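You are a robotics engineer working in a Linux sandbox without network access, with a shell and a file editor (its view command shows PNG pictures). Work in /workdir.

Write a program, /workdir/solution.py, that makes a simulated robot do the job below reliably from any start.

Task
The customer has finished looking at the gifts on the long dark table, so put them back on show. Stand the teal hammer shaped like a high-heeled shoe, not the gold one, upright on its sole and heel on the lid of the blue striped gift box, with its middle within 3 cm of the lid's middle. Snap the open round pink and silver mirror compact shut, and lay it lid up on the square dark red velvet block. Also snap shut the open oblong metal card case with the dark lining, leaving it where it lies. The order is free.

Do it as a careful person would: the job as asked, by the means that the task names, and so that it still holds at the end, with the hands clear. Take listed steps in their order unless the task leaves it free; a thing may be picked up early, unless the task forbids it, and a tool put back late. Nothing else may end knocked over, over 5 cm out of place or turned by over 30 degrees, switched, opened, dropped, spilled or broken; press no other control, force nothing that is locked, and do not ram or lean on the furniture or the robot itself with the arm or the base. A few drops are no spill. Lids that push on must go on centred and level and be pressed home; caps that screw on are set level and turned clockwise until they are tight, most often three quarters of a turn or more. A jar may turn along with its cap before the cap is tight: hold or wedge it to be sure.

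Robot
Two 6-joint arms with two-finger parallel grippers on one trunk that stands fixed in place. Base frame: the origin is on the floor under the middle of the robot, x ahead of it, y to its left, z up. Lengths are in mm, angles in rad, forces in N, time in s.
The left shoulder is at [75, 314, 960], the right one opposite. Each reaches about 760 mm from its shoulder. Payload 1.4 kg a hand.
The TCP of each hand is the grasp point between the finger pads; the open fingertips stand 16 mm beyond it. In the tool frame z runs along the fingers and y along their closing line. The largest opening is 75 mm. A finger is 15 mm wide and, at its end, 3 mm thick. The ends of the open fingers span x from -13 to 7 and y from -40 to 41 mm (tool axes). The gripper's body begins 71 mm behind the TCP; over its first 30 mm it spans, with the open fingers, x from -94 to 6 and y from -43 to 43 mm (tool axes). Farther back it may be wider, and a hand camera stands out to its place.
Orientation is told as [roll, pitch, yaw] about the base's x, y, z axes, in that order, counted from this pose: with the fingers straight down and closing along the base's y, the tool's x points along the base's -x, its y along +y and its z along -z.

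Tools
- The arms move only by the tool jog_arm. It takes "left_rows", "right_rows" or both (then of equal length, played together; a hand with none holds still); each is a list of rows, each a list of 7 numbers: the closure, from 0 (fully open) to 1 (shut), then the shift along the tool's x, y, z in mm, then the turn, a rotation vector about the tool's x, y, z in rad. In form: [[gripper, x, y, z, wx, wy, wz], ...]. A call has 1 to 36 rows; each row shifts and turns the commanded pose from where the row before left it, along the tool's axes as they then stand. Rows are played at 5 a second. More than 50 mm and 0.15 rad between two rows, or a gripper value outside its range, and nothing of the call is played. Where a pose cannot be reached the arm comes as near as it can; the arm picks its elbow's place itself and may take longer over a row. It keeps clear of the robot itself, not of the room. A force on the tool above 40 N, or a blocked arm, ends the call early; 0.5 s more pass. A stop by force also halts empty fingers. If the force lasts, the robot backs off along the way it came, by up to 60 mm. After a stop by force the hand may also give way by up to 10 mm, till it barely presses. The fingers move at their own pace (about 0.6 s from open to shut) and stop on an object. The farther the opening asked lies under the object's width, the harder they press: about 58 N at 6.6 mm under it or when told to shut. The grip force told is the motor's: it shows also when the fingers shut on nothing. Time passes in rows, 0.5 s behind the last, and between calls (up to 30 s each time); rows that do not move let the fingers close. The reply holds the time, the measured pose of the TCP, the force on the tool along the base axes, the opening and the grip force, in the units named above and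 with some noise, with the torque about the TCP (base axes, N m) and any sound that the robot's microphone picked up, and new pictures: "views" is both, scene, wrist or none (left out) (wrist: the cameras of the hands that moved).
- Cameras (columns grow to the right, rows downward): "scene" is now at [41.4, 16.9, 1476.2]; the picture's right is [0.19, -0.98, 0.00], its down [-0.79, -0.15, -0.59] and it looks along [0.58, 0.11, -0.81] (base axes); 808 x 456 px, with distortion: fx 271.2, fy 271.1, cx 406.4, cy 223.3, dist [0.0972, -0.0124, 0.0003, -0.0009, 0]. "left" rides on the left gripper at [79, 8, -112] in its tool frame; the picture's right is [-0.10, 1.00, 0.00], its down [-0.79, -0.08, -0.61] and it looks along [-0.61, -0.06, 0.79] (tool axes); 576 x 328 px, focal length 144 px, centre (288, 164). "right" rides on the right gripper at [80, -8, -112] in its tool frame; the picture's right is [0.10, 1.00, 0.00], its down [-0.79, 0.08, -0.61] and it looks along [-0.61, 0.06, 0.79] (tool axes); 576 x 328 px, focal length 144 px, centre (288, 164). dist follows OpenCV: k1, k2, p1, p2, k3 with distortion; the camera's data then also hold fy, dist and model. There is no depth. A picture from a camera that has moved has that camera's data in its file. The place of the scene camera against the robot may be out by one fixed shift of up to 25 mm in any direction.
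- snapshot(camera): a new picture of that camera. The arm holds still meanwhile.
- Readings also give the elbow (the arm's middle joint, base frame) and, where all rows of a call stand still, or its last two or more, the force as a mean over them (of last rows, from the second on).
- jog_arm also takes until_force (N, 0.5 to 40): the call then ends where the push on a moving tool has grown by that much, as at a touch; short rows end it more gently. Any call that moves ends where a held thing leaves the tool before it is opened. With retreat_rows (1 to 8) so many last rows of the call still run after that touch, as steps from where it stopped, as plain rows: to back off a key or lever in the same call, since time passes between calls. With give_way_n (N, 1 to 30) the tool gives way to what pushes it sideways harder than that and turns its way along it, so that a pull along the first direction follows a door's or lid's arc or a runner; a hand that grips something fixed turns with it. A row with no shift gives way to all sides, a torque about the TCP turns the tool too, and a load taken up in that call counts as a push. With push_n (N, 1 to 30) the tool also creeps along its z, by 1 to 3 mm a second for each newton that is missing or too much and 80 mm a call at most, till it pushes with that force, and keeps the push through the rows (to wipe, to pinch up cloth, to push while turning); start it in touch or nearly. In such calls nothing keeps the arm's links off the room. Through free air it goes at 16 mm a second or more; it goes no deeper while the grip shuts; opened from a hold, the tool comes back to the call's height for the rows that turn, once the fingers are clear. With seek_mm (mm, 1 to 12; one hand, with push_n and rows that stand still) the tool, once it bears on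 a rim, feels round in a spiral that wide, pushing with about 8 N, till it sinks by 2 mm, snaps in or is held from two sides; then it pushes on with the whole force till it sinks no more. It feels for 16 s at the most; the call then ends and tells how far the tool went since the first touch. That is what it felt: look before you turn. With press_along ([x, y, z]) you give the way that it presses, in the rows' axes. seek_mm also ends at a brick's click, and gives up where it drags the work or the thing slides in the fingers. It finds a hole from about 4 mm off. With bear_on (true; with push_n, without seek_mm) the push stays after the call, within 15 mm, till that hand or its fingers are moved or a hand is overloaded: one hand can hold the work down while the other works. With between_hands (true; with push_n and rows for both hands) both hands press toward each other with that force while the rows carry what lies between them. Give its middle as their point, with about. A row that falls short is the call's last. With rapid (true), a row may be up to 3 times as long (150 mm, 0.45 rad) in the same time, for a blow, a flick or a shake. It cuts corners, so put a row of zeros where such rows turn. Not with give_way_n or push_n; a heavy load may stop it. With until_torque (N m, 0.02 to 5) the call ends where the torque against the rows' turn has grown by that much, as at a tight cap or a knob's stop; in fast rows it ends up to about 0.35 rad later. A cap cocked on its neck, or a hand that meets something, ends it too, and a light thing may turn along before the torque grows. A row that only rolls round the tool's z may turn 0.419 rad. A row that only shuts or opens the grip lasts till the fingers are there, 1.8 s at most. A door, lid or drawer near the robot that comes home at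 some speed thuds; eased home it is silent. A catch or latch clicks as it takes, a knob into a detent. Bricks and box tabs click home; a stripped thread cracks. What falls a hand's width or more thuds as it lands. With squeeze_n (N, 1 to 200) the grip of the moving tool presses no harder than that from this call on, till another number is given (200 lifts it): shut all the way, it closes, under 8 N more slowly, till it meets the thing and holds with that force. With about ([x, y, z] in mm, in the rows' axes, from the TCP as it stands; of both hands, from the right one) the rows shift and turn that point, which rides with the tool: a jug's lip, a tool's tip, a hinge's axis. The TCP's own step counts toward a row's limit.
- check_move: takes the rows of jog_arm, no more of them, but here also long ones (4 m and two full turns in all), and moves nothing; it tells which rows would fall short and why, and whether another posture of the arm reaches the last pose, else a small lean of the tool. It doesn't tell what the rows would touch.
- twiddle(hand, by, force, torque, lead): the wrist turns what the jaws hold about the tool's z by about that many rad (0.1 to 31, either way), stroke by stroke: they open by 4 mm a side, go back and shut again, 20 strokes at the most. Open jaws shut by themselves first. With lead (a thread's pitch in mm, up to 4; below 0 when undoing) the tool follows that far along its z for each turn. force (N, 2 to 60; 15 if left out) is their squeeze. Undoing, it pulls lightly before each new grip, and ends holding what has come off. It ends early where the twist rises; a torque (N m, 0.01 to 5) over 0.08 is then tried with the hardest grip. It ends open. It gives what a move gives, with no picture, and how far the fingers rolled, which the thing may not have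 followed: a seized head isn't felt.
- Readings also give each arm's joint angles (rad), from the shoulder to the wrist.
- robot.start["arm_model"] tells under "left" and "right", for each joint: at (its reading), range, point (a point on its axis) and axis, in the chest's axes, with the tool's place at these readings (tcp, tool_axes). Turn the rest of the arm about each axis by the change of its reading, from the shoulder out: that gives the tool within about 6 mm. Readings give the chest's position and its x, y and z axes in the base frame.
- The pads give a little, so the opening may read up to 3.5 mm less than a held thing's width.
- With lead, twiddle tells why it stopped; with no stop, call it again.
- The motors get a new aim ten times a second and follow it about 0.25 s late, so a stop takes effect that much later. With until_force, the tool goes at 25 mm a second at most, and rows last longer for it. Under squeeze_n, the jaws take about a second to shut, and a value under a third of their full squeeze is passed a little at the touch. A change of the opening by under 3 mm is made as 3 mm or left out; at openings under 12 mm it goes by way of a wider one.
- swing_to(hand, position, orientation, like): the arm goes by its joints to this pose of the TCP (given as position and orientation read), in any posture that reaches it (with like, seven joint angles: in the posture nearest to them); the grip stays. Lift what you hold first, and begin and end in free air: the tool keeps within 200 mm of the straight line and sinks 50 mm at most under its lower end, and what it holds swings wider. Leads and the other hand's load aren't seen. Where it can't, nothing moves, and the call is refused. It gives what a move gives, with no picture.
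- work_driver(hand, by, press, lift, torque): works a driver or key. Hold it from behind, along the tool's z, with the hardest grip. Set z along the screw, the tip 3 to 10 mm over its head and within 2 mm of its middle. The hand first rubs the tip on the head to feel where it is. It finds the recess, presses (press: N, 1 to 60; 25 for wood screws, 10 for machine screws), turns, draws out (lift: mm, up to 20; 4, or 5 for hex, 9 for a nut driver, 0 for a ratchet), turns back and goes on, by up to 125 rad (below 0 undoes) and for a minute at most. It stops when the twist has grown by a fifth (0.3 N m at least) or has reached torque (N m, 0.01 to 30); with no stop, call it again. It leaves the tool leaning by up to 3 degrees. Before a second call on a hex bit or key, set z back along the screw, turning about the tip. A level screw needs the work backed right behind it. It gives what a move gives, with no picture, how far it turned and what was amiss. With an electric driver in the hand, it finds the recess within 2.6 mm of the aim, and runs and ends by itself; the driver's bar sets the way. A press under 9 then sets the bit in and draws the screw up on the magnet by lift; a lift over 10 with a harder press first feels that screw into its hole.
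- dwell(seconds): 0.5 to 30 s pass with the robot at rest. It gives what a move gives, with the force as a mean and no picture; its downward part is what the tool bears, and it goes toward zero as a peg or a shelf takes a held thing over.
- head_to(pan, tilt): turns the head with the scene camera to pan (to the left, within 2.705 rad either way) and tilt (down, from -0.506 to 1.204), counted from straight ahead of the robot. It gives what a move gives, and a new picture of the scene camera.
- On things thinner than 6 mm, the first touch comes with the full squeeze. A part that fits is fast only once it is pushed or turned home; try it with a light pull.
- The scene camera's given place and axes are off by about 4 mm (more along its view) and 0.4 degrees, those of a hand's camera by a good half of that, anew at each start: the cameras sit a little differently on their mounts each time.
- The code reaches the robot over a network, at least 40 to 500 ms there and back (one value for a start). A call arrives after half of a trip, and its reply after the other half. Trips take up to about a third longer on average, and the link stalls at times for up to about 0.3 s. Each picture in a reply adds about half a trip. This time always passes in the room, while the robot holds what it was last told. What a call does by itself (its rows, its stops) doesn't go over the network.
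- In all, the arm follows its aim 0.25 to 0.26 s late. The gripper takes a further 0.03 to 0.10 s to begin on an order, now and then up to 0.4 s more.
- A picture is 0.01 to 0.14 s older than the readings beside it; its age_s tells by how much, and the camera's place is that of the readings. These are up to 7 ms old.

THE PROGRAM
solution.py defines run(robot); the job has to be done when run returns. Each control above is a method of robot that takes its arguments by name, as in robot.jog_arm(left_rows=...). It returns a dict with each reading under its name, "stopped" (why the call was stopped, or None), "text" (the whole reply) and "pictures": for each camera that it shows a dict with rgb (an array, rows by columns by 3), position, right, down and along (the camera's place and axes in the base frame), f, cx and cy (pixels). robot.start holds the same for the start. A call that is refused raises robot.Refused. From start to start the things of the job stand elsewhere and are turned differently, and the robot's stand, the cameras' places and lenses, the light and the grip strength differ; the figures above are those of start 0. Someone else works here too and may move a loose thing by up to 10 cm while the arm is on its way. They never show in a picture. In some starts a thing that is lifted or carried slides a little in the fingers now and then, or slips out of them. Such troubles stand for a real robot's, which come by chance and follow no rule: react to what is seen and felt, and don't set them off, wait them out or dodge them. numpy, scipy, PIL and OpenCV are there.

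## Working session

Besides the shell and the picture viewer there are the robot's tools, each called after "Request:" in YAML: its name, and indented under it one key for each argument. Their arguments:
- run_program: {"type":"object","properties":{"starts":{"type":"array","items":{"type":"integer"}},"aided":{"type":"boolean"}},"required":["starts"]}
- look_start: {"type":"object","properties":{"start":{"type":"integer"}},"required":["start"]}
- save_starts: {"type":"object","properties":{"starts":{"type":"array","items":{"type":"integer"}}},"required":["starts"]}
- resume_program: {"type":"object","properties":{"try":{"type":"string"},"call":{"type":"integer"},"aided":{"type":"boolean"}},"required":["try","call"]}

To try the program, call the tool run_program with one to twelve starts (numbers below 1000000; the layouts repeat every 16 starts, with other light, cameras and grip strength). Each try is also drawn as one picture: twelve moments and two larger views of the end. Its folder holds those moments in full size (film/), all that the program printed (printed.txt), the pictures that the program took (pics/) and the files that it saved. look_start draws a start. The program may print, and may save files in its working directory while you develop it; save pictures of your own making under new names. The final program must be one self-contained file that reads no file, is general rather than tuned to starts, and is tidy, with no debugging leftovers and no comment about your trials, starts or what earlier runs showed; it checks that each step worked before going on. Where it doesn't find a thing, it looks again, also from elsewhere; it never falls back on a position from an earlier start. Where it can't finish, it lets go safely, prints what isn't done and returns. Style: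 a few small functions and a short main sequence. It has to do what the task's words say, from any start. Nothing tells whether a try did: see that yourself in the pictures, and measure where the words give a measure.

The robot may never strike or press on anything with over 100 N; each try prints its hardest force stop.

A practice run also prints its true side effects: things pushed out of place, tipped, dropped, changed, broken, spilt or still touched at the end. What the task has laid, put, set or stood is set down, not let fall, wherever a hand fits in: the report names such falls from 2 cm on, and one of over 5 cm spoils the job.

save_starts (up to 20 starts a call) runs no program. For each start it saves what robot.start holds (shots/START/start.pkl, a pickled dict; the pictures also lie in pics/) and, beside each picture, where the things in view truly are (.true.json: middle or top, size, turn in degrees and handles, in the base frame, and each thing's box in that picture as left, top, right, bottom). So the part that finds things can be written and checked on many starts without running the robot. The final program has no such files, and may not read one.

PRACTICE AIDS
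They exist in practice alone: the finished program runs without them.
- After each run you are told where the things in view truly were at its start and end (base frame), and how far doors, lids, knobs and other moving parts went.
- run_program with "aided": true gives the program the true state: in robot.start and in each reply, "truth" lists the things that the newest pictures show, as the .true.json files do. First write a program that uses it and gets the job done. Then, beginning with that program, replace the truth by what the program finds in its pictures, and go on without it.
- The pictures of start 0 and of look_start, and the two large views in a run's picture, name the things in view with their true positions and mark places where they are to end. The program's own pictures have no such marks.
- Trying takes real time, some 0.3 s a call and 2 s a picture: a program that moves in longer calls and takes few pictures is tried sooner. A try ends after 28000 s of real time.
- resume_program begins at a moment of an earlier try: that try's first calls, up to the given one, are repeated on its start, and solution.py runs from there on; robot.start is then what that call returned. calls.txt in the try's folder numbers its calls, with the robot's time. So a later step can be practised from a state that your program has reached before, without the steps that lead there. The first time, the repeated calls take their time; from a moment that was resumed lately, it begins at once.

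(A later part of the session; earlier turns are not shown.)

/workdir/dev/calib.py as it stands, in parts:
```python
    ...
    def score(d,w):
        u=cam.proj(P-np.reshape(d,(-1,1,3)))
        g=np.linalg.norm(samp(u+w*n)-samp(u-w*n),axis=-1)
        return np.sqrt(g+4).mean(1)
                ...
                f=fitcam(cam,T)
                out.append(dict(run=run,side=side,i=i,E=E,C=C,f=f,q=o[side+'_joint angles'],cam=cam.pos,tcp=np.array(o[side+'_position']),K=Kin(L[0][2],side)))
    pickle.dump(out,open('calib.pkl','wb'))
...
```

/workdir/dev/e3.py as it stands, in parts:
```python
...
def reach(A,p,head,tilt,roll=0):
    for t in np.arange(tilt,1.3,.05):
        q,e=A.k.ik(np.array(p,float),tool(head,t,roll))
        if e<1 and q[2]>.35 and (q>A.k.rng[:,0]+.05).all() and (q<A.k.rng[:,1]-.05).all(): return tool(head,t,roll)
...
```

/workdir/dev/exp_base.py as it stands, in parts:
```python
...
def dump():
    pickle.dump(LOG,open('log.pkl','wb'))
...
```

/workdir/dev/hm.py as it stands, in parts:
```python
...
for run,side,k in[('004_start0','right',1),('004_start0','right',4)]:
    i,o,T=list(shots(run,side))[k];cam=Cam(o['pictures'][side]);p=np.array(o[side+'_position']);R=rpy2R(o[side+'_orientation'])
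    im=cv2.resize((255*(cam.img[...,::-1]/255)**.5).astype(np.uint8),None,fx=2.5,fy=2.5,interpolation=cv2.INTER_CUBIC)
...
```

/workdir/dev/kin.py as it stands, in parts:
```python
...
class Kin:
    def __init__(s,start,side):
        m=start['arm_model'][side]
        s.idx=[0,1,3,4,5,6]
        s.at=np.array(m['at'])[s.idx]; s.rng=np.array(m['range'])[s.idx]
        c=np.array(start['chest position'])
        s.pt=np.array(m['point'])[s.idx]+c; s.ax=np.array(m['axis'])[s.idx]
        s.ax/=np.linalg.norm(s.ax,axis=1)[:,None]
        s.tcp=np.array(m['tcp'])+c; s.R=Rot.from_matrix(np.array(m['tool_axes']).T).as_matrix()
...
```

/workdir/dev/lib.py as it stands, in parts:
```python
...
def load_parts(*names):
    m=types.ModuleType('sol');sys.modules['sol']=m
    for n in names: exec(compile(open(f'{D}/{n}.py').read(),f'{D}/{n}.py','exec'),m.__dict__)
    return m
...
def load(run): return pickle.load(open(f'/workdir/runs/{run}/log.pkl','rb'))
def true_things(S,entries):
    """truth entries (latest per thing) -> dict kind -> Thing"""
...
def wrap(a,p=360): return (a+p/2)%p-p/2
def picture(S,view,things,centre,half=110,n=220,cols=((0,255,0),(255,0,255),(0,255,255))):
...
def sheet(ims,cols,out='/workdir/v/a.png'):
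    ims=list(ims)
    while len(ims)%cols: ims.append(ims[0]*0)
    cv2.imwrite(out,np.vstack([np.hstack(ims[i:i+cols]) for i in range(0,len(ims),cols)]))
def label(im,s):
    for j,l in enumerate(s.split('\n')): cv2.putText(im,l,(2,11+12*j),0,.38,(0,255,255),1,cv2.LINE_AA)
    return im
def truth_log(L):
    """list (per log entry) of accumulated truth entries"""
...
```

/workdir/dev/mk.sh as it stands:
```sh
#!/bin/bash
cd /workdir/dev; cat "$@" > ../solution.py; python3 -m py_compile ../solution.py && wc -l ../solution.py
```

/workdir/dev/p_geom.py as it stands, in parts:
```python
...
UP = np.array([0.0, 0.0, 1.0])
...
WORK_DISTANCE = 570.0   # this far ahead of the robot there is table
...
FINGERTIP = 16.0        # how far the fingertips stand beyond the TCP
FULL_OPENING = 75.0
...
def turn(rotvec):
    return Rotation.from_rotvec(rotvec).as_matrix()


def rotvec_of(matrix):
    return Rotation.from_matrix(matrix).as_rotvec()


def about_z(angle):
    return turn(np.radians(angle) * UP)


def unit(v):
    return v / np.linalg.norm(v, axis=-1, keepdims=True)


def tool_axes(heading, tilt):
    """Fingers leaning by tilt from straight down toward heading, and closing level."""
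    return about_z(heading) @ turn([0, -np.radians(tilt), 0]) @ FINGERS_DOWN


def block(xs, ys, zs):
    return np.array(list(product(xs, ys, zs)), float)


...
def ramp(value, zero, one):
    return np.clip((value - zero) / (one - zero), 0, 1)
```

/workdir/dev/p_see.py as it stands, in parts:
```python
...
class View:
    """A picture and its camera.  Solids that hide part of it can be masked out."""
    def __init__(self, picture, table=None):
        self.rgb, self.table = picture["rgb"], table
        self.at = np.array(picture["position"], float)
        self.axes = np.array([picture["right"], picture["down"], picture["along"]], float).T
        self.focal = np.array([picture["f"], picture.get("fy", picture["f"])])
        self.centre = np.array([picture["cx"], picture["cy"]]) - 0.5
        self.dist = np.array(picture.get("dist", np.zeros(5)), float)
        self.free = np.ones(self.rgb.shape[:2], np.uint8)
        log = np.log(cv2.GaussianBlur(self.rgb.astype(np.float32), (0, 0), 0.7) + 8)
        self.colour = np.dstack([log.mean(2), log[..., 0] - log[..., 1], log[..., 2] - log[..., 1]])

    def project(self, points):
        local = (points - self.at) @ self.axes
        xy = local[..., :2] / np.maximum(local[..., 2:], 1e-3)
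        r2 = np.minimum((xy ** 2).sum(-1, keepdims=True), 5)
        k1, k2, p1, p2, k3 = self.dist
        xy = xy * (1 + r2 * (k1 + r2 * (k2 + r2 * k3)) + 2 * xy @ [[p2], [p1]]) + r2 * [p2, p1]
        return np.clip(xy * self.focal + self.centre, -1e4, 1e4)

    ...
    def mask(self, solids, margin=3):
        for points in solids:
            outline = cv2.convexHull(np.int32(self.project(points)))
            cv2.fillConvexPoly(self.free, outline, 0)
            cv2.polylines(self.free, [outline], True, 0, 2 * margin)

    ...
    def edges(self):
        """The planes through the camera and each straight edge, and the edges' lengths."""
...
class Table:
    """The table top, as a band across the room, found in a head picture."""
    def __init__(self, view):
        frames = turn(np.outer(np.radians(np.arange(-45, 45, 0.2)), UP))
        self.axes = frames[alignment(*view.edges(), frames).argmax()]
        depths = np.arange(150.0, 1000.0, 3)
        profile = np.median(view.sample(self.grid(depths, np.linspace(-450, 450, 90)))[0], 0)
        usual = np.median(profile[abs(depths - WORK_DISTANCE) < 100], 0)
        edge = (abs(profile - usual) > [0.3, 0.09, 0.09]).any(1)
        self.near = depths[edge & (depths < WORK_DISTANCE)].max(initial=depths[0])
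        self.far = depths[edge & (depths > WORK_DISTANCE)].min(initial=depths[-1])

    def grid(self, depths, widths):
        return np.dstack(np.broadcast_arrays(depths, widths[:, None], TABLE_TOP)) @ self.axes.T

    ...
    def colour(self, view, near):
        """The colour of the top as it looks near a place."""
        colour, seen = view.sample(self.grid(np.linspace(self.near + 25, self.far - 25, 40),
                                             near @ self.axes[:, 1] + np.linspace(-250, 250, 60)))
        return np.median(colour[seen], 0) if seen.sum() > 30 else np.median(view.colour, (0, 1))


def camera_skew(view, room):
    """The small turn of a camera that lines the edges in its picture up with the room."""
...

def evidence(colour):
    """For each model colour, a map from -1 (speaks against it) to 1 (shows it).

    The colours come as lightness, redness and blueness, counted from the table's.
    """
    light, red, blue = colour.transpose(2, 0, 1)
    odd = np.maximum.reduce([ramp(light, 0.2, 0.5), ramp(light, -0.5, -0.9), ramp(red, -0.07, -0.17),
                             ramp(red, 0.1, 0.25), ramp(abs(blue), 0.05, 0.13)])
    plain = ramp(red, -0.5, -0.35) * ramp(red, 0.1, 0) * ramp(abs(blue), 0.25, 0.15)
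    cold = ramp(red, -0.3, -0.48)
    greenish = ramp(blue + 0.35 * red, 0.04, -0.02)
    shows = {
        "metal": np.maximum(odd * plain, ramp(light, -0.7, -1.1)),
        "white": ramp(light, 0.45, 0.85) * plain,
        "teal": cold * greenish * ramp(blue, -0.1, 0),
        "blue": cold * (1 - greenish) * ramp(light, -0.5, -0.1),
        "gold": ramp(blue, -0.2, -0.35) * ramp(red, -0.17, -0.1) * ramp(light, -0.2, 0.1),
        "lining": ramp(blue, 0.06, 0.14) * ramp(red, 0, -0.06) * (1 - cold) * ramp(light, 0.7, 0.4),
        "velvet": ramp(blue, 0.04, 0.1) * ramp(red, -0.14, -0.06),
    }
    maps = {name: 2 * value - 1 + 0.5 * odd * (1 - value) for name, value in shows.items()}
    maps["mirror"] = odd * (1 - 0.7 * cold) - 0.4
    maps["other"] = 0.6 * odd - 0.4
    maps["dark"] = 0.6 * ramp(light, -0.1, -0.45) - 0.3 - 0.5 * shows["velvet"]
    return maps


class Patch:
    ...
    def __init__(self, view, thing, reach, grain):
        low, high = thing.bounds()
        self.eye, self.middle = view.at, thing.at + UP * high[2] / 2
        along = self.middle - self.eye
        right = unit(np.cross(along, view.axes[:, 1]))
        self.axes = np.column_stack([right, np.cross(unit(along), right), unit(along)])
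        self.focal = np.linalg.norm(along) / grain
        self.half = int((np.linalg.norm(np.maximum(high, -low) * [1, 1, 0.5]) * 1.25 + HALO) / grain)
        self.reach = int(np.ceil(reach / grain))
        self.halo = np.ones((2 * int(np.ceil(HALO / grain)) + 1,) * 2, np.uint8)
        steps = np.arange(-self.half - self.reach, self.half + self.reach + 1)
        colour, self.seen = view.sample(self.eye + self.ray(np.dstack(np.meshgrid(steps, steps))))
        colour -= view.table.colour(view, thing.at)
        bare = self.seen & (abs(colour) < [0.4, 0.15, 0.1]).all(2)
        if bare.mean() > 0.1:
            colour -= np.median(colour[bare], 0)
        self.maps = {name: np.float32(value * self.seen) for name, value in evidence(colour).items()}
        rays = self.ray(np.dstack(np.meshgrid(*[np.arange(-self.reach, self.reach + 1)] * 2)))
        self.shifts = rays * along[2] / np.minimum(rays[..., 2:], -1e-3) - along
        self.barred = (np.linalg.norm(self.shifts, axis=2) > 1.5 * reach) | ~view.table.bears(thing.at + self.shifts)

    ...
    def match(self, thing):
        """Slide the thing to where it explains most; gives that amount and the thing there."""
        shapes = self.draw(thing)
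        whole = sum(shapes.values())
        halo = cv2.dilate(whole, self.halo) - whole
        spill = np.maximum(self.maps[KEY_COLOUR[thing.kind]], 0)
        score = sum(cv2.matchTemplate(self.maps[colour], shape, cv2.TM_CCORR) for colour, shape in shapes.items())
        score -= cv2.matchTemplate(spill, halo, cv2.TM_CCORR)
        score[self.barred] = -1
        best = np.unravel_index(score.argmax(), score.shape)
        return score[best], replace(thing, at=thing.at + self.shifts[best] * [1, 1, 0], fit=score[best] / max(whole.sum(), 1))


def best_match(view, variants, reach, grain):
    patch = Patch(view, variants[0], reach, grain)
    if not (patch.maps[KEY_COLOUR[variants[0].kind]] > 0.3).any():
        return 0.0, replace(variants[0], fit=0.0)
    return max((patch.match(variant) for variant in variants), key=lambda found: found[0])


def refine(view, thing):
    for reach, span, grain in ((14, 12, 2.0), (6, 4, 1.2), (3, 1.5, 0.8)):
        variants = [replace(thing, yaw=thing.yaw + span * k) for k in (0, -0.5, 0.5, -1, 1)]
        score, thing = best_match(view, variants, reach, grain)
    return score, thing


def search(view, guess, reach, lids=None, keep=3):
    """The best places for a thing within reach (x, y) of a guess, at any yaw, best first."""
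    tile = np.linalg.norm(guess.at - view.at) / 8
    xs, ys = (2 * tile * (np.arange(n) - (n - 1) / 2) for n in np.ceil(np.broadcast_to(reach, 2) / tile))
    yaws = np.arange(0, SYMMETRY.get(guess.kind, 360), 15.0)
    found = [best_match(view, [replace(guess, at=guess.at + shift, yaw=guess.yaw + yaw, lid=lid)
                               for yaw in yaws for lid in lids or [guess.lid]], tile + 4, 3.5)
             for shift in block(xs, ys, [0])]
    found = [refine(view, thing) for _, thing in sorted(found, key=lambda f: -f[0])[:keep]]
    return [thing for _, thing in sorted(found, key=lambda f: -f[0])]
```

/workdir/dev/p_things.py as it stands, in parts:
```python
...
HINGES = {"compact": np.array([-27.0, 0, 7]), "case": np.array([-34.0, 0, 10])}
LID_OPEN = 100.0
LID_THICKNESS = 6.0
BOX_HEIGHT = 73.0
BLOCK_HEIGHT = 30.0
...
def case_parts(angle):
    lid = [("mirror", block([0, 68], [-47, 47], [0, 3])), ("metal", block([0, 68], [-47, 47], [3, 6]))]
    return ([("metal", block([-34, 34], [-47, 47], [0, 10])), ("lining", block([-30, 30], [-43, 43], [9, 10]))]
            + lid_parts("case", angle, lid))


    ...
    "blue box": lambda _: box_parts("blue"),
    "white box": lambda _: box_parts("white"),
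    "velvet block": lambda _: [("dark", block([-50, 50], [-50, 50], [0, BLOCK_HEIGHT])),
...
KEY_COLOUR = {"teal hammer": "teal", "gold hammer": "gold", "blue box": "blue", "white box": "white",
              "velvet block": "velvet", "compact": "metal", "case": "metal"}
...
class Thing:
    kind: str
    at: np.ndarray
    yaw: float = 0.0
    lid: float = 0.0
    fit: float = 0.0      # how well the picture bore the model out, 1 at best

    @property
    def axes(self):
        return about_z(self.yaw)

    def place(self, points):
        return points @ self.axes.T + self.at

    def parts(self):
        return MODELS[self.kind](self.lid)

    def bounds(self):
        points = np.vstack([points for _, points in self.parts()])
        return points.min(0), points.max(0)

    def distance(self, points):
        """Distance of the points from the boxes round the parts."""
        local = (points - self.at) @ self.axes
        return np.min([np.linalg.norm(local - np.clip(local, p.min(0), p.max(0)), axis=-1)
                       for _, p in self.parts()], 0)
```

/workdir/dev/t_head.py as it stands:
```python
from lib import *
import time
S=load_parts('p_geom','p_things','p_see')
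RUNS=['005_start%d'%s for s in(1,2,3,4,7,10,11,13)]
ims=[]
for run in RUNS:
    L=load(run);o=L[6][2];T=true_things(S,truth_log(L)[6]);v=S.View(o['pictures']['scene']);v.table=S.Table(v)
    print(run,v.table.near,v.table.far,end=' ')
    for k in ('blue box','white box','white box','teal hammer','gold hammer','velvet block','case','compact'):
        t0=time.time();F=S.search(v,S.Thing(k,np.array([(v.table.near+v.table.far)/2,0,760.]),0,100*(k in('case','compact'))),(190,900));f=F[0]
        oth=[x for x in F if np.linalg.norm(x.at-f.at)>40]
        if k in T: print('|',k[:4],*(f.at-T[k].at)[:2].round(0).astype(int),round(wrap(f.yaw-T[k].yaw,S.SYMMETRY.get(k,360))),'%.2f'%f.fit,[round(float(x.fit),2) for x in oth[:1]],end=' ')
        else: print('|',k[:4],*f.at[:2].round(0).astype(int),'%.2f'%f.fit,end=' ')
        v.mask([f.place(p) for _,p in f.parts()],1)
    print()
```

```bash
cd /workdir/dev; python3 - <<'E'
s=open('p_see.py').read()
s=s.replace('view.at) / 8','view.at) / 12').replace('tile + 4, 3.5)','1.5 * tile, 3.5)').replace('> 1.5 * reach) |','> reach) |')
s=s.replace('''        return score[best], replace(thing, at=thing.at + self.shifts[best] * [1, 1, 0], fit=score[best] / max(whole.sum(), 1))''',
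'''        most = 1 + sum(shape.sum() * WEAK_COLOURS.get(colour, 1) for colour, shape in shapes.items())
        return score[best], replace(thing, at=thing.at + self.shifts[best] * [1, 1, 0], fit=score[best] / most)''')
s=s.replace('''def evidence(''','''WEAK_COLOURS = {"mirror": 0.6, "other": 0.2, "dark": 0.3}     # the most that they can count


def evidence(''')
open('p_see.py','w').write(s)
E
time python3 t_head.py
```

```text
005_start1 333.0 705.0 | blue 2 -11 -1 0.74 [] | whit 497 -532 0.44 | whit 624 688 0.42 | teal 2 -12 0 0.55 [0.0] | gold 3 -12 -1 0.48 [0.0] | velv 0 -8 -1 0.61 [] | case 4 -11 2 0.72 [0.45] | comp 3 -10 6 0.86 [] 
005_start2 336.0 696.0 | blue 1 -3 0 0.72 [] | whit 499 -517 0.43 | whit 620 681 0.33 | teal -1 -9 1 0.41 [0.0] | gold -1 -14 1 0.36 [0.0] | velv -2 5 4 0.46 [] | case 4 -4 2 0.73 [] | comp 5 4 18 0.81 [0.31] 
005_start3 426.0 810.0 | blue 4 -18 -1 0.76 [] | whit 602 -556 0.49 | whit 725 688 0.42 | teal 2 -15 1 0.49 [0.0] | gold 2 -14 -1 0.43 [0.0] | velv 1 -19 1 0.61 [0.0] | case 0 -16 0 0.77 [0.34] | comp 0 -22 3 0.77 [-0.0] 
005_start4 390.0 762.0 | blue 14 13 -1 0.76 [] | whit 561 -509 0.46 | whit 680 706 0.38 | teal 11 12 1 0.49 [0.01] | gold 10 9 -1 0.41 [0.0] | velv 11 16 -1 0.54 [] | case 15 14 1 0.72 [] | comp 15 15 -3 0.83 [-0.0] 
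005_start7 384.0 765.0 | blue 3 -14 1 0.74 [] | whit 555 -490 0.49 | whit 666 727 0.35 | teal -1 -17 0 0.54 [0.17] | gold -1 -20 -1 0.44 [-0.0] | velv 3 -12 -1 0.63 [-0.0] | case 4 -15 0 0.71 [0.48] | comp 6 -14 -5 0.84 [0.42] 
005_start10 393.0 771.0 | blue 18 -4 1 0.77 [] | whit 566 -483 0.49 | whit 680 746 0.39 | teal 13 -4 1 0.55 [0.0] | gold 12 -5 0 0.35 [0.0] | velv 17 -4 -2 0.57 [-0.0] | case 16 -5 0 0.80 [-0.0] | comp 22 -5 79 0.61 [0.49] 
005_start11 381.0 756.0 | blue 7 -12 0 0.76 [] | whit 556 -541 0.50 | whit 672 690 0.37 | teal 1 -12 0 0.56 [0.0] | gold 2 -11 0 0.42 [0.0] | velv 6 -11 2 0.58 [0.0] | case 5 -13 1 0.75 [] | comp 9 -12 -8 0.81 [0.36] 
005_start13 417.0 783.0 | blue -12 -14 -1 0.58 [0.34] | whit 588 -547 0.45 | whit 714 684 0.38 | teal -11 -14 0 0.51 [0.02] | gold -9 -14 -1 0.41 [0.0] | velv -16 -10 -4 0.54 [] | case -9 -12 2 0.74 [0.58] | comp -11 -12 2 0.70 [0.29] 
real	1m11.190s
user	1m11.169s
sys	0m0.216s
```

```bash
cd /workdir/dev; cat > p_arm.py <<'E'


# ---------------------------------------------------------------- the arms
# A pose is (position, axes) of the tool as it truly stands.  The readings are turned from
# that by a few degrees; joint offsets learnt from the hand's pictures make up for it.

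CAMERA = np.array([79.0, 0, -112])      # in the tool frame
LEVER = 200.0                           # mm that a rad weighs in the inverse kinematics


def hand_solids(opening):
    def finger(side):
        return np.vstack([block(xs, side * (opening / 2 + np.array([0, width])), [z]) for xs, width, z in
                          (([-5, 1], 2, FINGERTIP), ([-13, 7], 7, -8), ([-55, 6], 24, -71))])
    return [finger(1), finger(-1), block([-94, 6], [-48, 48], [-101, -71]), block([-74, -15], [-30, 30], [-170, -101])]


def outline(solids):
    """Points along the lines between the corners of convex solids, some 6 mm apart."""
    shares = np.linspace(0, 1, 9)[:, None, None, None]
    points = np.vstack([(shares * s[:, None] + (1 - shares) * s).reshape(-1, 3) for s in solids])
    return points[np.unique(np.round(points / 14), axis=0, return_index=True)[1]]


class Arm:
    def __init__(self, robot, side):
        self.robot, self.side, self.reply = robot, side, robot.start
        model = {name: np.array(value, float) for name, value in robot.start["arm_model"][side].items()}
        chest, chest_axes = np.array(robot.start["chest position"]), np.array(robot.start["chest axes"])
        self.used = model["axis"].any(1)
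        self.rest, self.limits = model["at"][self.used], model["range"][self.used].T
        self.pivots = model["point"][self.used] @ chest_axes + chest
        self.hinges = unit(model["axis"][self.used] @ chest_axes)
        self.tcp, self.tool = model["tcp"] @ chest_axes + chest, turn(rotvec_of((model["tool_axes"] @ chest_axes).T))
        self.sightings, self.offsets = [], np.zeros(len(self.rest))
        self.rise = 0.0         # true height less read height
        self.opening = FULL_OPENING
        self.load = []          # the parts of a held thing, in the tool frame
        self.heard = ""

    def read(self, name):
        return np.array(self.reply[f"{self.side}_{name}"], float)

    @property
    def joints(self):
        return self.read("joint angles")[self.used]

    @property
    def position(self):
        return self.read("position") + self.rise * UP

    @property
    def read_axes(self):
        return Rotation.from_euler("xyz", self.read("orientation")).as_matrix() @ FINGERS_DOWN

    @property
    def axes(self):
        return self.skew(self.joints) @ self.read_axes

    def bearing(self, point):
        x, y, _ = point - self.pivots[0]
        return np.degrees(np.arctan2(y, x))

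    def chain(self, joints):
        """Position, axes as read, and Jacobian of the tool for each row of joint angles."""
        rot, shift, hinges, pivots = np.eye(3)[None].repeat(len(joints), 0), 0, [], []
        for hinge, pivot, angle in zip(self.hinges, self.pivots, (joints - self.rest).T):
            hinges.append(rot @ hinge)
            pivots.append(rot @ pivot + shift)
            rot = rot @ turn(np.outer(angle, hinge))
            shift = pivots[-1] - rot @ pivot
        tcp, hinges = rot @ self.tcp + shift, np.stack(hinges, 2)
        sweeps = np.cross(hinges, tcp[..., None] - np.stack(pivots, 2), axis=1)
        return tcp + self.rise * UP, rot @ self.tool, np.concatenate([sweeps, hinges], 1)

    def skew(self, joints):
        return turn(self.chain(joints[None])[2][0, 3:] @ self.offsets)

    def solve(self, positions, axes):
        """Joint angles for many poses at once, and how far each is missed."""
        joints, weights = np.tile(self.rest, (len(positions), 1)), np.repeat([1, LEVER], 3)
        for _ in range(40):
            tcp, tool, jacobian = self.chain(joints)
            tool = turn(jacobian[:, 3:] @ self.offsets) @ tool
            miss = np.c_[positions - tcp, rotvec_of(axes @ tool.transpose(0, 2, 1))] * weights
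            slope = jacobian.transpose(0, 2, 1) * weights
            step = np.linalg.solve(slope @ slope.transpose(0, 2, 1) + 100 * np.eye(6), slope @ miss[..., None])[..., 0]
            joints = np.clip(joints + step / np.maximum(1, abs(step).max(1, keepdims=True) / 0.4), *self.limits)
        return joints, np.linalg.norm(miss, axis=1)

    def strain(self, positions, axes):
        """A cost for poses with a stretched elbow or a joint near its end; infinite beyond reach."""
        joints, miss = self.solve(positions, axes)
        room = np.minimum(joints - self.limits[0], self.limits[1] - joints).min(1)
        return np.where(miss < 2, 40 * ramp(joints[:, 2], 1.0, 0.2) ** 2 + 40 * ramp(room, 0.35, 0) ** 2, np.inf)

    def clearance(self, positions, axes, things, opening, load=()):
        """The least distance from the hand and its load to the things, for each pose."""
        solids = hand_solids(opening) + [block([6, 94], [-22, 22], [-127, -97]), *load]
        points = positions[:, None] + outline(solids) @ axes.transpose(0, 2, 1)
        least = np.full(len(points), 60.0)
        for thing in things:
            near = np.linalg.norm(points - thing.at, axis=2) < 180
            gaps = np.full(near.shape, np.inf)
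            gaps[near] = thing.distance(points[near])
            least = np.minimum(least, gaps.min(1))
        return least

    def look(self, table):
        """A view from the hand's camera, set right by the room's edges."""
        self.reply = self.robot.snapshot(camera=self.side)
        view = View(self.reply["pictures"][self.side], table)
        view.mask([s @ self.read_axes.T + self.read("position") for s in hand_solids(self.read("width")) + self.load])
        self.sightings.append((self.chain(self.joints[None])[2][0, 3:], camera_skew(view, table.axes)))
        slopes, skews = (np.array(column) for column in zip(*self.sightings))
        trust = fresh = 0.9 ** np.arange(len(skews))[::-1]
        for _ in range(8):
            self.offsets = np.linalg.solve(np.einsum("n,nij,nik->jk", trust, slopes, slopes) + 0.01 * np.eye(6),
                                           np.einsum("n,nij,ni->j", trust, slopes, skews))
            trust = fresh / (1 + ((skews - slopes @ self.offsets) ** 2).sum(1) / 0.015 ** 2)
        view.at = self.position + self.skew(self.joints) @ (view.at - self.read("position"))
        view.axes = self.skew(self.joints) @ view.axes
        return view

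    def play(self, path, **options):
        """Go through a list of (position, axes as read), counted from the present reading."""
        rows, closure = [], 1 - self.opening / FULL_OPENING
        for (here, axes), (there, next_axes) in zip([(self.position, self.read_axes)] + path, path):
            rows.append([float(v) for v in (closure, *(there - here) @ axes, *rotvec_of(axes.T @ next_axes))])
        for first in range(0, len(rows), 36):
            self.reply = self.robot.jog_arm(**{f"{self.side}_rows": rows[first:first + 36]}, **options)
            self.heard += str(self.reply.get("heard", ""))
            if self.reply["stopped"]:
                break

    def line(self, start, end, pace):
        """Poses from one pose to another, with a soft start and end."""
        shift, spin = end[0] - start[0], rotvec_of(end[1] @ start[1].T)
        count = int(1.6 * max(np.linalg.norm(shift) / pace, np.linalg.norm(spin) / 0.1)) + 1
        shares = (1 - np.cos(np.linspace(0, np.pi, count + 1)[1:])) / 2
        return [(start[0] + s * shift, turn(s * spin) @ start[1]) for s in shares]

    def glide(self, position, axes, pace=20):
        self.play(self.line((self.position, self.read_axes), (position, self.skew(self.joints).T @ axes), pace))

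    def move(self, position, axes, pace=20, within=2.0):
        """Go straight to a pose and take out what the soft joints leave; tells if it got there."""
        for _ in range(4):
            self.glide(position, axes, pace)
            miss = max(np.linalg.norm(position - self.position), 100 * np.linalg.norm(rotvec_of(axes @ self.axes.T)))
            if miss < within:
                break
        return miss < within + 6

    def travel(self, position, axes, things):
        """Go by the joints to a pose in free air, rising first as far as the things demand."""
        goal = self.solve(position[None], axes[None])[0][0]
        for _ in range(3):
            count = int(1.6 * abs(goal - self.joints).max() / 0.08) + 2
            shares = (1 - np.cos(np.linspace(0, np.pi, count)))[:, None] / 2
            points, tools, _ = self.chain(self.joints + shares * (goal - self.joints))
            points += (1 - shares) * (self.position - points[0])
            for height in min(self.position[2], position[2]) + np.arange(0, 200, 15):
                points[:, 2] = np.maximum(points[:, 2], height)
                if self.clearance(points, self.skew(goal) @ tools, things, self.opening, self.load).min() > 22:
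                    break
            self.play(self.line((self.position, self.read_axes), (points[0], self.read_axes), 25)
                      + [pose for a, b in zip(zip(points, tools), zip(points[1:], tools[1:]))
                         for pose in self.line(a, b, 70)])
            if np.linalg.norm(self.position - points[-1]) < 40:
                return self.move(position, axes, within=4)
        return False

    def grip(self, opening, **options):
        self.opening = opening
        self.play([(self.position, self.read_axes)] * 2, **options)

    def touch_down(self, position, axes, beyond):
        """Sink toward a pose till something bears the hand, at most so far past it."""
        self.glide(position + 10 * UP, axes, pace=10)
        lag = 0.0
        while lag < 7 and self.position[2] > position[2] - beyond:
            height = self.position[2]
            if lag < 3:
                self.glide(np.r_[position[:2], height - 4], axes)
            else:
                self.glide(self.position - 4 * UP, self.axes)
            lag = max(0.0, lag + 3.5 - (height - self.position[2]))
        self.glide(self.position + lag * UP, self.axes)
        return lag >= 7
E
cat > t_hand.py <<'E'
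from lib import *
import time,sys
S=load_parts('p_geom','p_things','p_see','p_arm')
RUNS=['005_start%d'%s for s in(1,2,3,4,7,10,11,13)]
class Fake:
    def snapshot(s,camera): return s.o
ims=[];out=[]
for run in RUNS:
    L=load(run);TL=truth_log(L);v=S.View(L[6][2]['pictures']['scene']);tab=S.Table(v)
    r=Fake();r.start=L[0][2]
    for side in('right','left'):
        A=S.Arm(r,side)
        for i,(n,k,o) in enumerate(L):
            if side not in o.get('pictures',{}): continue
            r.o=o;v=A.look(tab);T=true_things(S,TL[i])
            for k,t in T.items():
                d=t.at-v.at;ang=np.degrees(np.arccos(-d[2]/np.linalg.norm(d)));u=v.project(t.at+[0,0,20])
                if ang>52 or i==0 or not(30<u[0]<546 and 15<u[1]<300) or not v.free[int(u[1]),int(u[0])]: continue
                t0=time.time();g=S.replace(t,at=t.at+[12,-15,0],yaw=7.);f=S.search(v,g,35)[0]
                out.append((k,run,i,ang,np.linalg.norm(d),(f.at-t.at)[:2],wrap(f.yaw-t.yaw,S.SYMMETRY.get(k,360)),f.fit,time.time()-t0,picture(S,v,[f],t.at+[0,0,25],100,200)))
pickle.dump(out,open('/tmp/o.pkl','wb'))
for k in S.MODELS:
    o=[x for x in out if x[0]==k]
    if not o: continue
    P=lambda v,r=1:np.percentile(v,[0,10,50,90,100]).round(r).tolist()
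    print(k,len(o),'err',P([np.linalg.norm(x[5]) for x in o]),'yaw',P([abs(x[6]) for x in o]),'fit',P([x[7] for x in o],2),'t %.1f'%np.mean([x[8] for x in o]))
bad=sorted(out,key=lambda x:-(np.linalg.norm(x[5])+abs(x[6])))[:24]
sheet([label(x[9],f'{x[1][4:]} {x[2]} a{x[3]:.0f} f{x[7]:.2f}\n{x[5].round(0)} {x[6]:.0f}') for x in bad],8)
E
time python3 t_hand.py
```

```text
teal hammer 40 err [0.6, 2.4, 5.3, 16.1, 83.9] yaw [0.0, 0.2, 0.4, 2.5, 113.2] fit [0.03, 0.3, 0.51, 0.63, 0.68] t 0.8
gold hammer 17 err [1.7, 3.6, 7.1, 134.2, 195.6] yaw [0.2, 0.2, 0.8, 7.3, 132.2] fit [-0.0, 0.09, 0.3, 0.46, 0.48] t 0.6
blue box 49 err [1.1, 2.9, 10.9, 38.9, 157.8] yaw [0.0, 0.0, 1.0, 14.3, 83.8] fit [-0.0, 0.32, 0.6, 0.75, 0.78] t 0.3
velvet block 43 err [1.0, 2.0, 5.1, 12.4, 23.9] yaw [0.0, 0.5, 1.5, 5.1, 10.8] fit [0.25, 0.41, 0.61, 0.7, 0.77] t 0.2
compact 70 err [0.4, 1.8, 5.5, 15.3, 71.8] yaw [0.2, 1.2, 4.5, 10.2, 55.5] fit [0.42, 0.57, 0.8, 0.88, 0.91] t 0.3
case 58 err [1.0, 2.6, 8.3, 22.1, 48.9] yaw [0.0, 0.2, 0.8, 172.0, 179.0] fit [0.28, 0.33, 0.63, 0.87, 0.89] t 0.5
real	2m13.112s
user	2m12.402s
sys	0m0.792s
```

View /workdir/v/a.png

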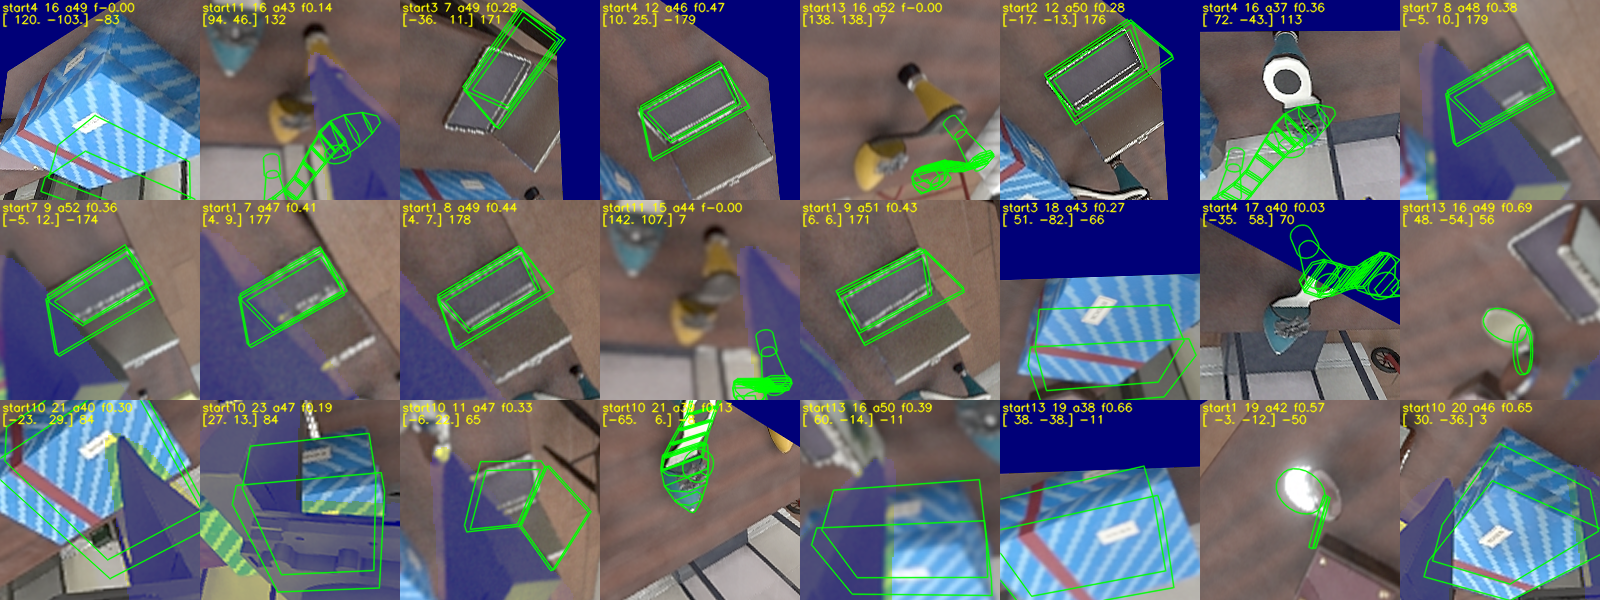

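```bash
cd /workdir/dev; python3 - <<'E'
s=open('p_see.py').read()
s=s.replace('''        usual = np.median(profile[abs(depths - WORK_DISTANCE) < 100], 0)
        edge = (abs(profile - usual) >''','''        self.usual = np.median(profile[abs(depths - WORK_DISTANCE) < 100], 0)
        edge = (abs(profile - self.usual) >''')
s=s.replace('''        return np.median(colour[seen], 0) if seen.sum() > 30 else np.median(view.colour, (0, 1))''',
'''        seen &= (abs(colour - self.usual) < [0.9, 0.2, 0.17]).all(2)
        return np.median(colour[seen], 0) if seen.sum() > 20 else self.usual''')
s=s.replace('''        most = 1 + sum(shape.sum() * WEAK_COLOURS.get(colour, 1) for colour, shape in shapes.items())
        return score[best], replace(thing, at=thing.at + self.shifts[best] * [1, 1, 0], fit=score[best] / most)''',
'''        worth = sum(shape * WEAK_COLOURS.get(colour, 1) for colour, shape in shapes.items()) + 1e-6
        shown = (worth * self.seen[best[0]:, best[1]:][:len(worth), :len(worth)]).sum()
        return score[best], replace(thing, at=thing.at + self.shifts[best] * [1, 1, 0],
                                    fit=score[best] / max(shown, 0.5 * worth.sum()), shown=shown / worth.sum())''')
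s=s.replace('''def refine(view, thing):
    for reach, span, grain in ((14, 12, 2.0), (6, 4, 1.2), (3, 1.5, 0.8)):''','''def refine(view, thing, reach=14):
    for reach, span, grain in ((reach, 12, 2.5), (10, 8, 1.8), (5, 3, 1.2), (3, 1.5, 0.8)):''')
s=s.replace('''    if not (patch.maps[KEY_COLOUR[variants[0].kind]] > 0.3).any():
        return 0.0, replace(variants[0], fit=0.0)
''','''    if patch.barred.all() or patch.maps[KEY_COLOUR[variants[0].kind]].max() < 0.3:
        variants = variants[:1]
''').replace('score[self.barred] = -1','score[self.barred] -= 1e4')
open('p_see.py','w').write(s)
s=open('p_things.py').read()
s=s.replace('''1 at best
''','''1 at best
    shown: float = 0.0    # the share of it that was in sight
''')
s=s.replace('''    lid = [("mirror", block([0, 68], [-47, 47], [0, 3])), ("metal", block([0, 68], [-47, 47], [3, 6]))]''',
'''    lid = [("other", block([0, 65], [-47, 47], [0, 3])), ("metal", block([0, 65], [-47, 47], [3, 6])),
           ("metal", block([65, 68], [-47, 47], [0, 6]))]''')
open('p_things.py','w').write(s)
E
cat > p_task.py <<'E'


# ---------------------------------------------------------------- keeping track

class Unfinished(Exception):
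    """A step that can't be carried on as it stands."""


class Shop:
    """The robot and what it knows of the table."""

    def __init__(self, robot):
        self.robot = robot
        self.arms = [Arm(robot, side) for side in ("left", "right")]
        self.table, self.things = None, {}

    def others(self, *names):
        return [thing for name, thing in self.things.items() if name not in names]

    def arm_for(self, *names):
        """The arm that has least far to reach; the other one is parked."""
        arm = min(self.arms, key=lambda a: max(np.linalg.norm(self.things[n].at - a.pivots[0]) for n in names))
        self.park(*(other for other in self.arms if other is not arm))
        return arm

    def park(self, *arms):
        for arm in arms:
            side = np.sign(arm.pivots[0, 1])
            position = np.array([150, 600 * side, 1020])
            if np.linalg.norm(arm.position - position) > 40:
                arm.travel(position, tool_axes(72 * side, 12), self.others())

    def survey(self, pan=0.1):
        """Find everything in a head picture, with the arms out of the way."""
        self.park(*self.arms)
        view = View(self.robot.head_to(pan=pan, tilt=0.95)["pictures"]["scene"])
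        view.table = self.table = Table(view)
        middle = self.table.grid(np.array([self.table.near + self.table.far]) / 2, np.zeros(1))[0, 0]
        for name, kind in SOUGHT.items():
            found = search(view, Thing(kind, middle), (190, 850), lids=LIDS.get(kind))[0]
            if found.fit > LEAST_FIT:
                self.things[name] = found
                view.mask([found.place(points) for _, points in found.parts()], 1)

    def spot(self, arm, name, widen=True):
        """Look for a thing from where the hand is.  Gives it, or None."""
        view, guess = arm.look(self.table), self.things[name]
        if guess.kind == "compact":
            found = search(view, guess, 30, LIDS["compact"])[0]
        else:
            found = max((refine(view, replace(guess, lid=lid), 35) for lid in LIDS.get(guess.kind, [0])),
                        key=lambda f: f[0])[1]
        if found.fit < GOOD_FIT and widen:
            found = max(found, search(view, guess, 130, LIDS.get(guess.kind))[0], key=lambda thing: thing.fit)
        if found.fit < LEAST_FIT:
            return None
        self.things[name] = found
        return found

    def inspect(self, arm, name):
        """Look at a thing from above, and from other sides till it is plain to see."""
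        for swing in (0, 40, -40, 0):
            guess = self.things[name]
            pose = choose(arm, look_options(arm, guess, swing), self.others())[0]
            arm.travel(*pose, self.others())
            found = self.spot(arm, name)
            if found and found.fit > GOOD_FIT and found.shown > 0.7 and apart(found, guess) < 45:
                return found
        raise Unfinished(f"the {name} can't be made out")


def apart(one, other):
    return np.linalg.norm((one.at - other.at)[:2])


SOUGHT = {"box": "blue box", "white box": "white box", "other white box": "white box", "hammer": "teal hammer",
          "gold hammer": "gold hammer", "block": "velvet block", "case": "case", "compact": "compact"}
LIDS = {"case": (0.0, 50.0, LID_OPEN), "compact": (0.0, 50.0, LID_OPEN)}
LEAST_FIT, GOOD_FIT = 0.28, 0.42


# ---------------------------------------------------------------- planning
# An option is (cost, poses): one way of doing a step, and how little it is liked.

def choose(arm, options, things, opening=FULL_OPENING):
    """The poses of the option that is best reached and keeps best clear of the things."""
    options = list(options)
    positions, axes = (np.array([pose[i] for _, poses in options for pose in poses]) for i in (0, 1))
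    costs = np.array([cost for cost, _ in options]) + arm.strain(positions, axes).reshape(len(options), -1).max(1)
    best = np.argsort(costs)[:60]
    index = np.arange(len(positions)).reshape(len(options), -1)[best].ravel()
    gaps = arm.clearance(positions[index], axes[index], things, opening).reshape(len(best), -1).min(1)
    costs = costs[best] + 120 * ramp(gaps, 25, 0) ** 2
    if not np.isfinite(costs.min()):
        raise Unfinished("it is out of reach")
    return options[best[costs.argmin()]][1]


def look_options(arm, thing, swing):
    for aside, tilt, ahead in product((-30, -15, 0, 15, 30), range(0, 50, 10), (10, 21)):
        heading = arm.bearing(thing.at) + swing + aside
        axes = tool_axes(heading, tilt)
        sight = about_z(heading) @ [np.tan(np.radians(tilt + ahead)), 0, -1]
        tall = thing.bounds()[1][2]
        camera = thing.at + UP * tall / 2 - sight * (max(tall + 50, 115) - tall / 2 + (axes @ CAMERA)[2])
        yield 0.2 * abs(aside) + 0.6 * tilt + 0.3 * abs(ahead - 21), [(camera - axes @ CAMERA, axes)]


def fingertip_arc(thing, angle, gap):
    """Where a fingertip stands that is gap behind the lid when it is open by angle."""
    radius = -2 * HINGES[thing.kind][0] * 0.76
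    return thing.place(turn([0, -np.radians(angle), 0]) @ [radius, 0, LID_THICKNESS + gap] + HINGES[thing.kind])


def shutting_options(arm, thing):
    start = fingertip_arc(thing, thing.lid + 12 * (thing.lid > 0), 18)
    for aside, tilt in product(range(-75, 76, 15), range(0, 50, 8)):
        axes = tool_axes(arm.bearing(thing.at) + aside, tilt)
        tips = [start + 55 * UP, start, fingertip_arc(thing, 0, 0)]
        yield 0.1 * abs(aside) + 0.5 * tilt, [(tip - axes @ [-2, 0, FINGERTIP], axes) for tip in tips]


def compact_options(arm, compact, goal):
    """Take the shut compact by its rim, clear of hinge and catch, and lay it on the goal."""
    def poses(at, heading, tilt):
        axes = tool_axes(heading, tilt)
        position = at - axes @ [-2.5, 0, 8]
        position[2] = at[2] - (axes @ [1, 0, FINGERTIP])[2]
        return [(position + 45 * UP, axes), (position, axes)]
    for aside, goal_aside, tilt in product(range(-75, 76, 15), range(-30, 31, 15), range(0, 46, 5)):
        heading = arm.bearing(compact.at) + aside
        on_catch = ramp(abs(np.sin(np.radians(heading - compact.yaw))), 0.8, 1)
        yield (0.1 * abs(aside) + 0.1 * abs(goal_aside) + 0.4 * tilt + 20 * on_catch,
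               poses(compact.at, heading, tilt) + poses(goal, arm.bearing(goal) + goal_aside, tilt))


WAIST = np.array([-30.0, 0, 52])


def hammer_options(hammer, box):
    """Take the hammer by its waist and stand it so that heel and sole are well on the lid."""
    def poses(shoe, grasp):
        return [(shoe.place(WAIST) + lift * UP, shoe.axes @ grasp) for lift in (50, 0)]
    for side, tilt, across in product((0, 180), range(0, 66, 6), range(0, 360, 10)):
        placed = replace(hammer, yaw=box.yaw + across)
        placed.at = box.at + placed.axes @ [8, 0, BOX_HEIGHT]
        feet = (placed.place(np.array([[-68.0, 0, 0], [45, 0, 0]])) - box.at) @ box.axes
        margin = (box.bounds()[1] - abs(feet))[:, :2].min()
        if margin > 10 and (side == 0 or tilt < 20):
            grasp = tool_axes(side, tilt)
            yield (0.4 * abs(tilt - 45) + 2 * max(0, 25 - margin), poses(hammer, grasp) + poses(placed, grasp))


# ---------------------------------------------------------------- the steps

def shut(shop, name):
    """Fold a lid down with a fingertip and press it till its catch clicks."""
    arm = shop.arm_for(name)
    latched = False
    for _ in range(5):
        thing = shop.inspect(arm, name)
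        if latched and thing.lid == 0:
            return
        above, behind, on_top = choose(arm, shutting_options(arm, thing), shop.others(name), opening=0)
        axes = above[1]
        arm.travel(*above, shop.others())
        arm.grip(0)
        arm.move(*behind)
        arm.heard = ""
        start = fingertip_arc(thing, thing.lid + 12 * (thing.lid > 0), 18)
        tips = [start] + [fingertip_arc(thing, angle, 3) for angle in np.arange(thing.lid, 10, -8)]
        stops = [(tip + behind[0] - start, arm.read_axes) for tip in tips]
        arm.play([pose for a, b in zip(stops, stops[1:]) for pose in arm.line(a, b, 10)])
        arm.touch_down(*on_top, beyond=12)
        print("touch", name, arm.position - on_top[0], arm.heard)
        latched = "click" in arm.heard or thing.lid == 0
        arm.glide(arm.position + 60 * UP, axes)
        arm.grip(FULL_OPENING)
        shop.things[name] = replace(thing, lid=0.0)
    raise Unfinished(f"the {name} doesn't stay shut")


def carry(shop, arm, name, poses, opening):
    above, grasp, over, down = poses
    arm.grip(opening)
    arm.travel(*above, shop.others())
    shop.spot(arm, name)
    if name == "compact":
        arm.touch_down(*grasp, beyond=10)
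    else:
        arm.move(*grasp)
    shop.spot(arm, name)
    arm.grip(0)
    print("grip", name, arm.read("width"), arm.position - grasp[0])
    thing = shop.things[name]
    arm.load = [(thing.place(points) - arm.position) @ arm.axes for _, points in thing.parts()]
    arm.move(*above, within=6)
    arm.look(shop.table)
    print("lifted", arm.read("width"))
    arm.travel(*over, shop.others(name))
    arm.look(shop.table)
    print("over", arm.read("width"))
    touched = arm.touch_down(*down, beyond=20)
    print("down", touched, arm.position - down[0], arm.read("width"))
    arm.look(shop.table)
    arm.load = []
    arm.grip(opening)
    arm.glide(arm.position + 80 * UP, arm.axes)
    arm.look(shop.table)


def lay_compact(shop):
    arm = shop.arm_for("compact", "block")
    goal = shop.inspect(arm, "block").at + BLOCK_HEIGHT * UP
    compact = shop.inspect(arm, "compact")
    carry(shop, arm, "compact", choose(arm, compact_options(arm, compact, goal), shop.others("compact", "block")), FULL_OPENING)
    shop.things["compact"].at = goal


def stand_hammer(shop):
    arm = shop.arm_for("hammer", "box")
    box = shop.inspect(arm, "box")
    hammer = shop.inspect(arm, "hammer")
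    carry(shop, arm, "hammer", choose(arm, hammer_options(hammer, box), shop.others("hammer"), 58), 58)
    shop.things["hammer"].at = box.at + BOX_HEIGHT * UP


def run(robot):
    shop = Shop(robot)
    shop.survey()
    for step in (lambda: shut(shop, "case"), lambda: shut(shop, "compact"), lambda: lay_compact(shop), lambda: stand_hammer(shop)):
        try:
            step()
        except Unfinished as trouble:
            print("not done:", trouble)
    shop.park(*shop.arms)
E
cat > d_log.py <<'E'


# ---- development logging (not part of the final program)
import pickle, traceback
LOG, NOTES = [], []
class Rec:
    def __init__(s, robot):
        s.r = robot; s.start = robot.start; s.Refused = robot.Refused; LOG.append(('start', {}, robot.start))
    def __getattr__(s, n):
        f = getattr(s.r, n)
        def g(**k):
            o = f(**k); LOG.append((n, k, o))
            odd = [str(v)[:90] for key, v in o.items() if 'reach' in key] + ([o['stopped']] if o.get('stopped') else []) + ([o['heard']] if o.get('heard') else [])
            if odd: note('  !', *odd)
            return o
        return g
_out = open('trace.txt', 'w')
def note(*a):
    _out.write('%d ' % (len(LOG) - 1) + ' '.join(str(np.round(x, 1)) if isinstance(x, (np.ndarray, float)) else str(x) for x in a) + '\n'); _out.flush()
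def brief(t):
    return 'None' if t is None else '%s (%.0f %.0f %.0f) yaw %.0f lid %.0f fit %.2f shown %.2f' % (t.kind, *t.at, (t.yaw + 180) % 360 - 180, t.lid, t.fit, t.shown)
def _wrap(owner, name, after):
    f = owner[name] if isinstance(owner, dict) else getattr(owner, name)
    def g(*a, **k):
        r = f(*a, **k); after(r, *a, **k); return r
    if isinstance(owner, dict): owner[name] = g
    else: setattr(owner, name, g)
def _ht(axes):
    return 'h%.0f t%.0f' % (np.degrees(np.arctan2(-axes[0, 1], axes[1, 1])), np.degrees(np.arcsin(-axes[2, 0])))
def _spot(r, shop, arm, name, *a, **k):
    NOTES.append((len(LOG) - 1, arm.side, name, r and dict(r.__dict__), dict(offsets=arm.offsets, rise=arm.rise, load=arm.load)))
    note('spot', name, brief(r))
_wrap(Shop, 'spot', _spot)
_wrap(Shop, 'survey', lambda r, shop, *a, **k: [note('survey', brief(t)) for t in shop.things.values() if 'white' not in t.kind])
_wrap(globals(), 'choose', lambda r, *a, **k: len(r) > 1 and note('plan', *[f'{p.round(0)} {_ht(R)}' for p, R in r[1::2]]))
_wrap(Arm, 'move', lambda r, arm, p, R, *a, **k: r or note('MISS', arm.side, p - arm.position))
_run, _print = run, print
print = note
def run(robot):
    try:
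        _run(Rec(robot))
    except Exception:
        note(traceback.format_exc()); _print(traceback.format_exc())
    finally:
        pickle.dump(LOG, open('log.pkl', 'wb')); pickle.dump(NOTES, open('notes.pkl', 'wb'))
E
cat > dv.sh <<'E'
#!/bin/bash
cd /workdir/dev; ./mk.sh p_geom.py p_things.py p_see.py p_arm.py p_task.py d_log.py
E
chmod +x dv.sh; ./dv.sh; df -h /workdir | tail -1; du -sh ../runs
```

```text
829 ../solution.py
/dev/vda        252G  1.8G   80G   3% /
301M	../runs
```

Request:
run_program:
  starts: [1]
  aided: true

```text
start 1: the program ran to its end; ended at 44 s after 10 calls; force stops 0; side effects: none; picture: runs/006_start1/film.png
truly, at the start (base frame, mm): shoe hammer middle [414.0, 474.0, 798.0], turned 0.0 degrees; stock box lid middle [540.0, 183.0, 823.0], turned -90.0 degrees; pink mirror compact lid middle [438.0, -18.0, 793.0], turned to 100.1 degrees (shut 0.0, open 115.0); mirror compact middle [429.0, -52.0, 763.0], turned -14.0 degrees; velvet plinth middle [541.0, -115.0, 775.0], turned -160.0 degrees; teal card case lid middle [380.0, 226.0, 803.0], turned to 100.0 degrees (shut 0.0, open 115.0); card case middle [380.0, 183.0, 765.0], turned -90.0 degrees; velvet corner middle [523.0, -154.0, 791.0], turned to 14.0 degrees (shut 0.0, open 26.0); stock box middle [540.0, 183.0, 794.0], turned -90.0 degrees
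truly, at the end (base frame, mm): shoe hammer middle [414.0, 474.0, 798.0], turned 0.0 degrees; stock box lid middle [540.0, 183.0, 823.0], turned -90.0 degrees; pink mirror compact lid middle [438.0, -18.0, 793.0], turned to 100.1 degrees (shut 0.0, open 115.0); mirror compact middle [429.0, -52.0, 763.0], turned -14.0 degrees; velvet plinth middle [541.0, -115.0, 775.0], turned -160.0 degrees; teal card case lid middle [380.0, 226.0, 803.0], turned to 100.0 degrees (shut 0.0, open 115.0); card case middle [380.0, 183.0, 765.0], turned -90.0 degrees; stock box middle [540.0, 183.0, 794.0], turned -90.0 degrees; velvet corner middle [523.0, -154.0, 791.0], turned to 14.0 degrees (shut 0.0, open 26.0); shoe hammer middle [505.0, 553.0, 798.0], turned 0.0 degrees; stock box lid middle [500.0, -526.0, 815.0], turned -89.0 degrees; stock box middle [500.0, -526.0, 790.0], turned -89.0 degrees
truly, parts that move: pink mirror compact lid turns from 0 (shut) to 115 (open) degrees: 100.1 at the start, 100.1 to 100.1 on the way, 100.1 at the end; teal card case lid turns from 0 (shut) to 115 (open) degrees: 100 at the start, 100 to 100 on the way, 100 at the end; velvet corner turns from 0 (shut) to 26 (open) degrees: 14 at the start, 14 to 14 on the way, 14 at the end
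Traceback (most recent call last):
  File "solution.py", line 825, in run
    _run(Rec(robot))
    ~~~~^^^^^^^^^^^^
  File "solution.py", line 781, in run
    step()
    ~~~~^^
  File "solution.py", line 779, in <lambda>
    for step in (lambda: shut(shop, "case"), lambda: shut(shop, "compact"), lambda: lay_compact(shop), lambda: stand_hammer(shop)):
                         ~~~~^^^^^^^^^^^^^^
  File "solution.py", line 709, in shut
    thing = shop.inspect(arm, name)
  File "solution.py", line 614, in inspect
    found = self.spot(arm, name)
  File "solution.py", line 809, in g
    r = f(*a, **k); after(r, *a, **k); return r
  File "solution.py", line 595, in spot
    view, guess = arm.look(self.table), self.things[name]
                  ~~~~~~~~^^^^^^^^^^^^
  File "solution.py", line 471, in look
    view.mask([s @ self.read_axes.T + self.read("position") for s in hand_solids(self.read("width")) + self.load])
                                                                                 ~~~~~~~~~^^^^^^^^^
  File "solution.py", line 400, in read
    return np.array(self.reply[f"{self.side}_{name}"], float)
                    ~~~~~~~~~~^^^^^^^^^^^^^^^^^^^^^^^
KeyError: 'left_width'
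```

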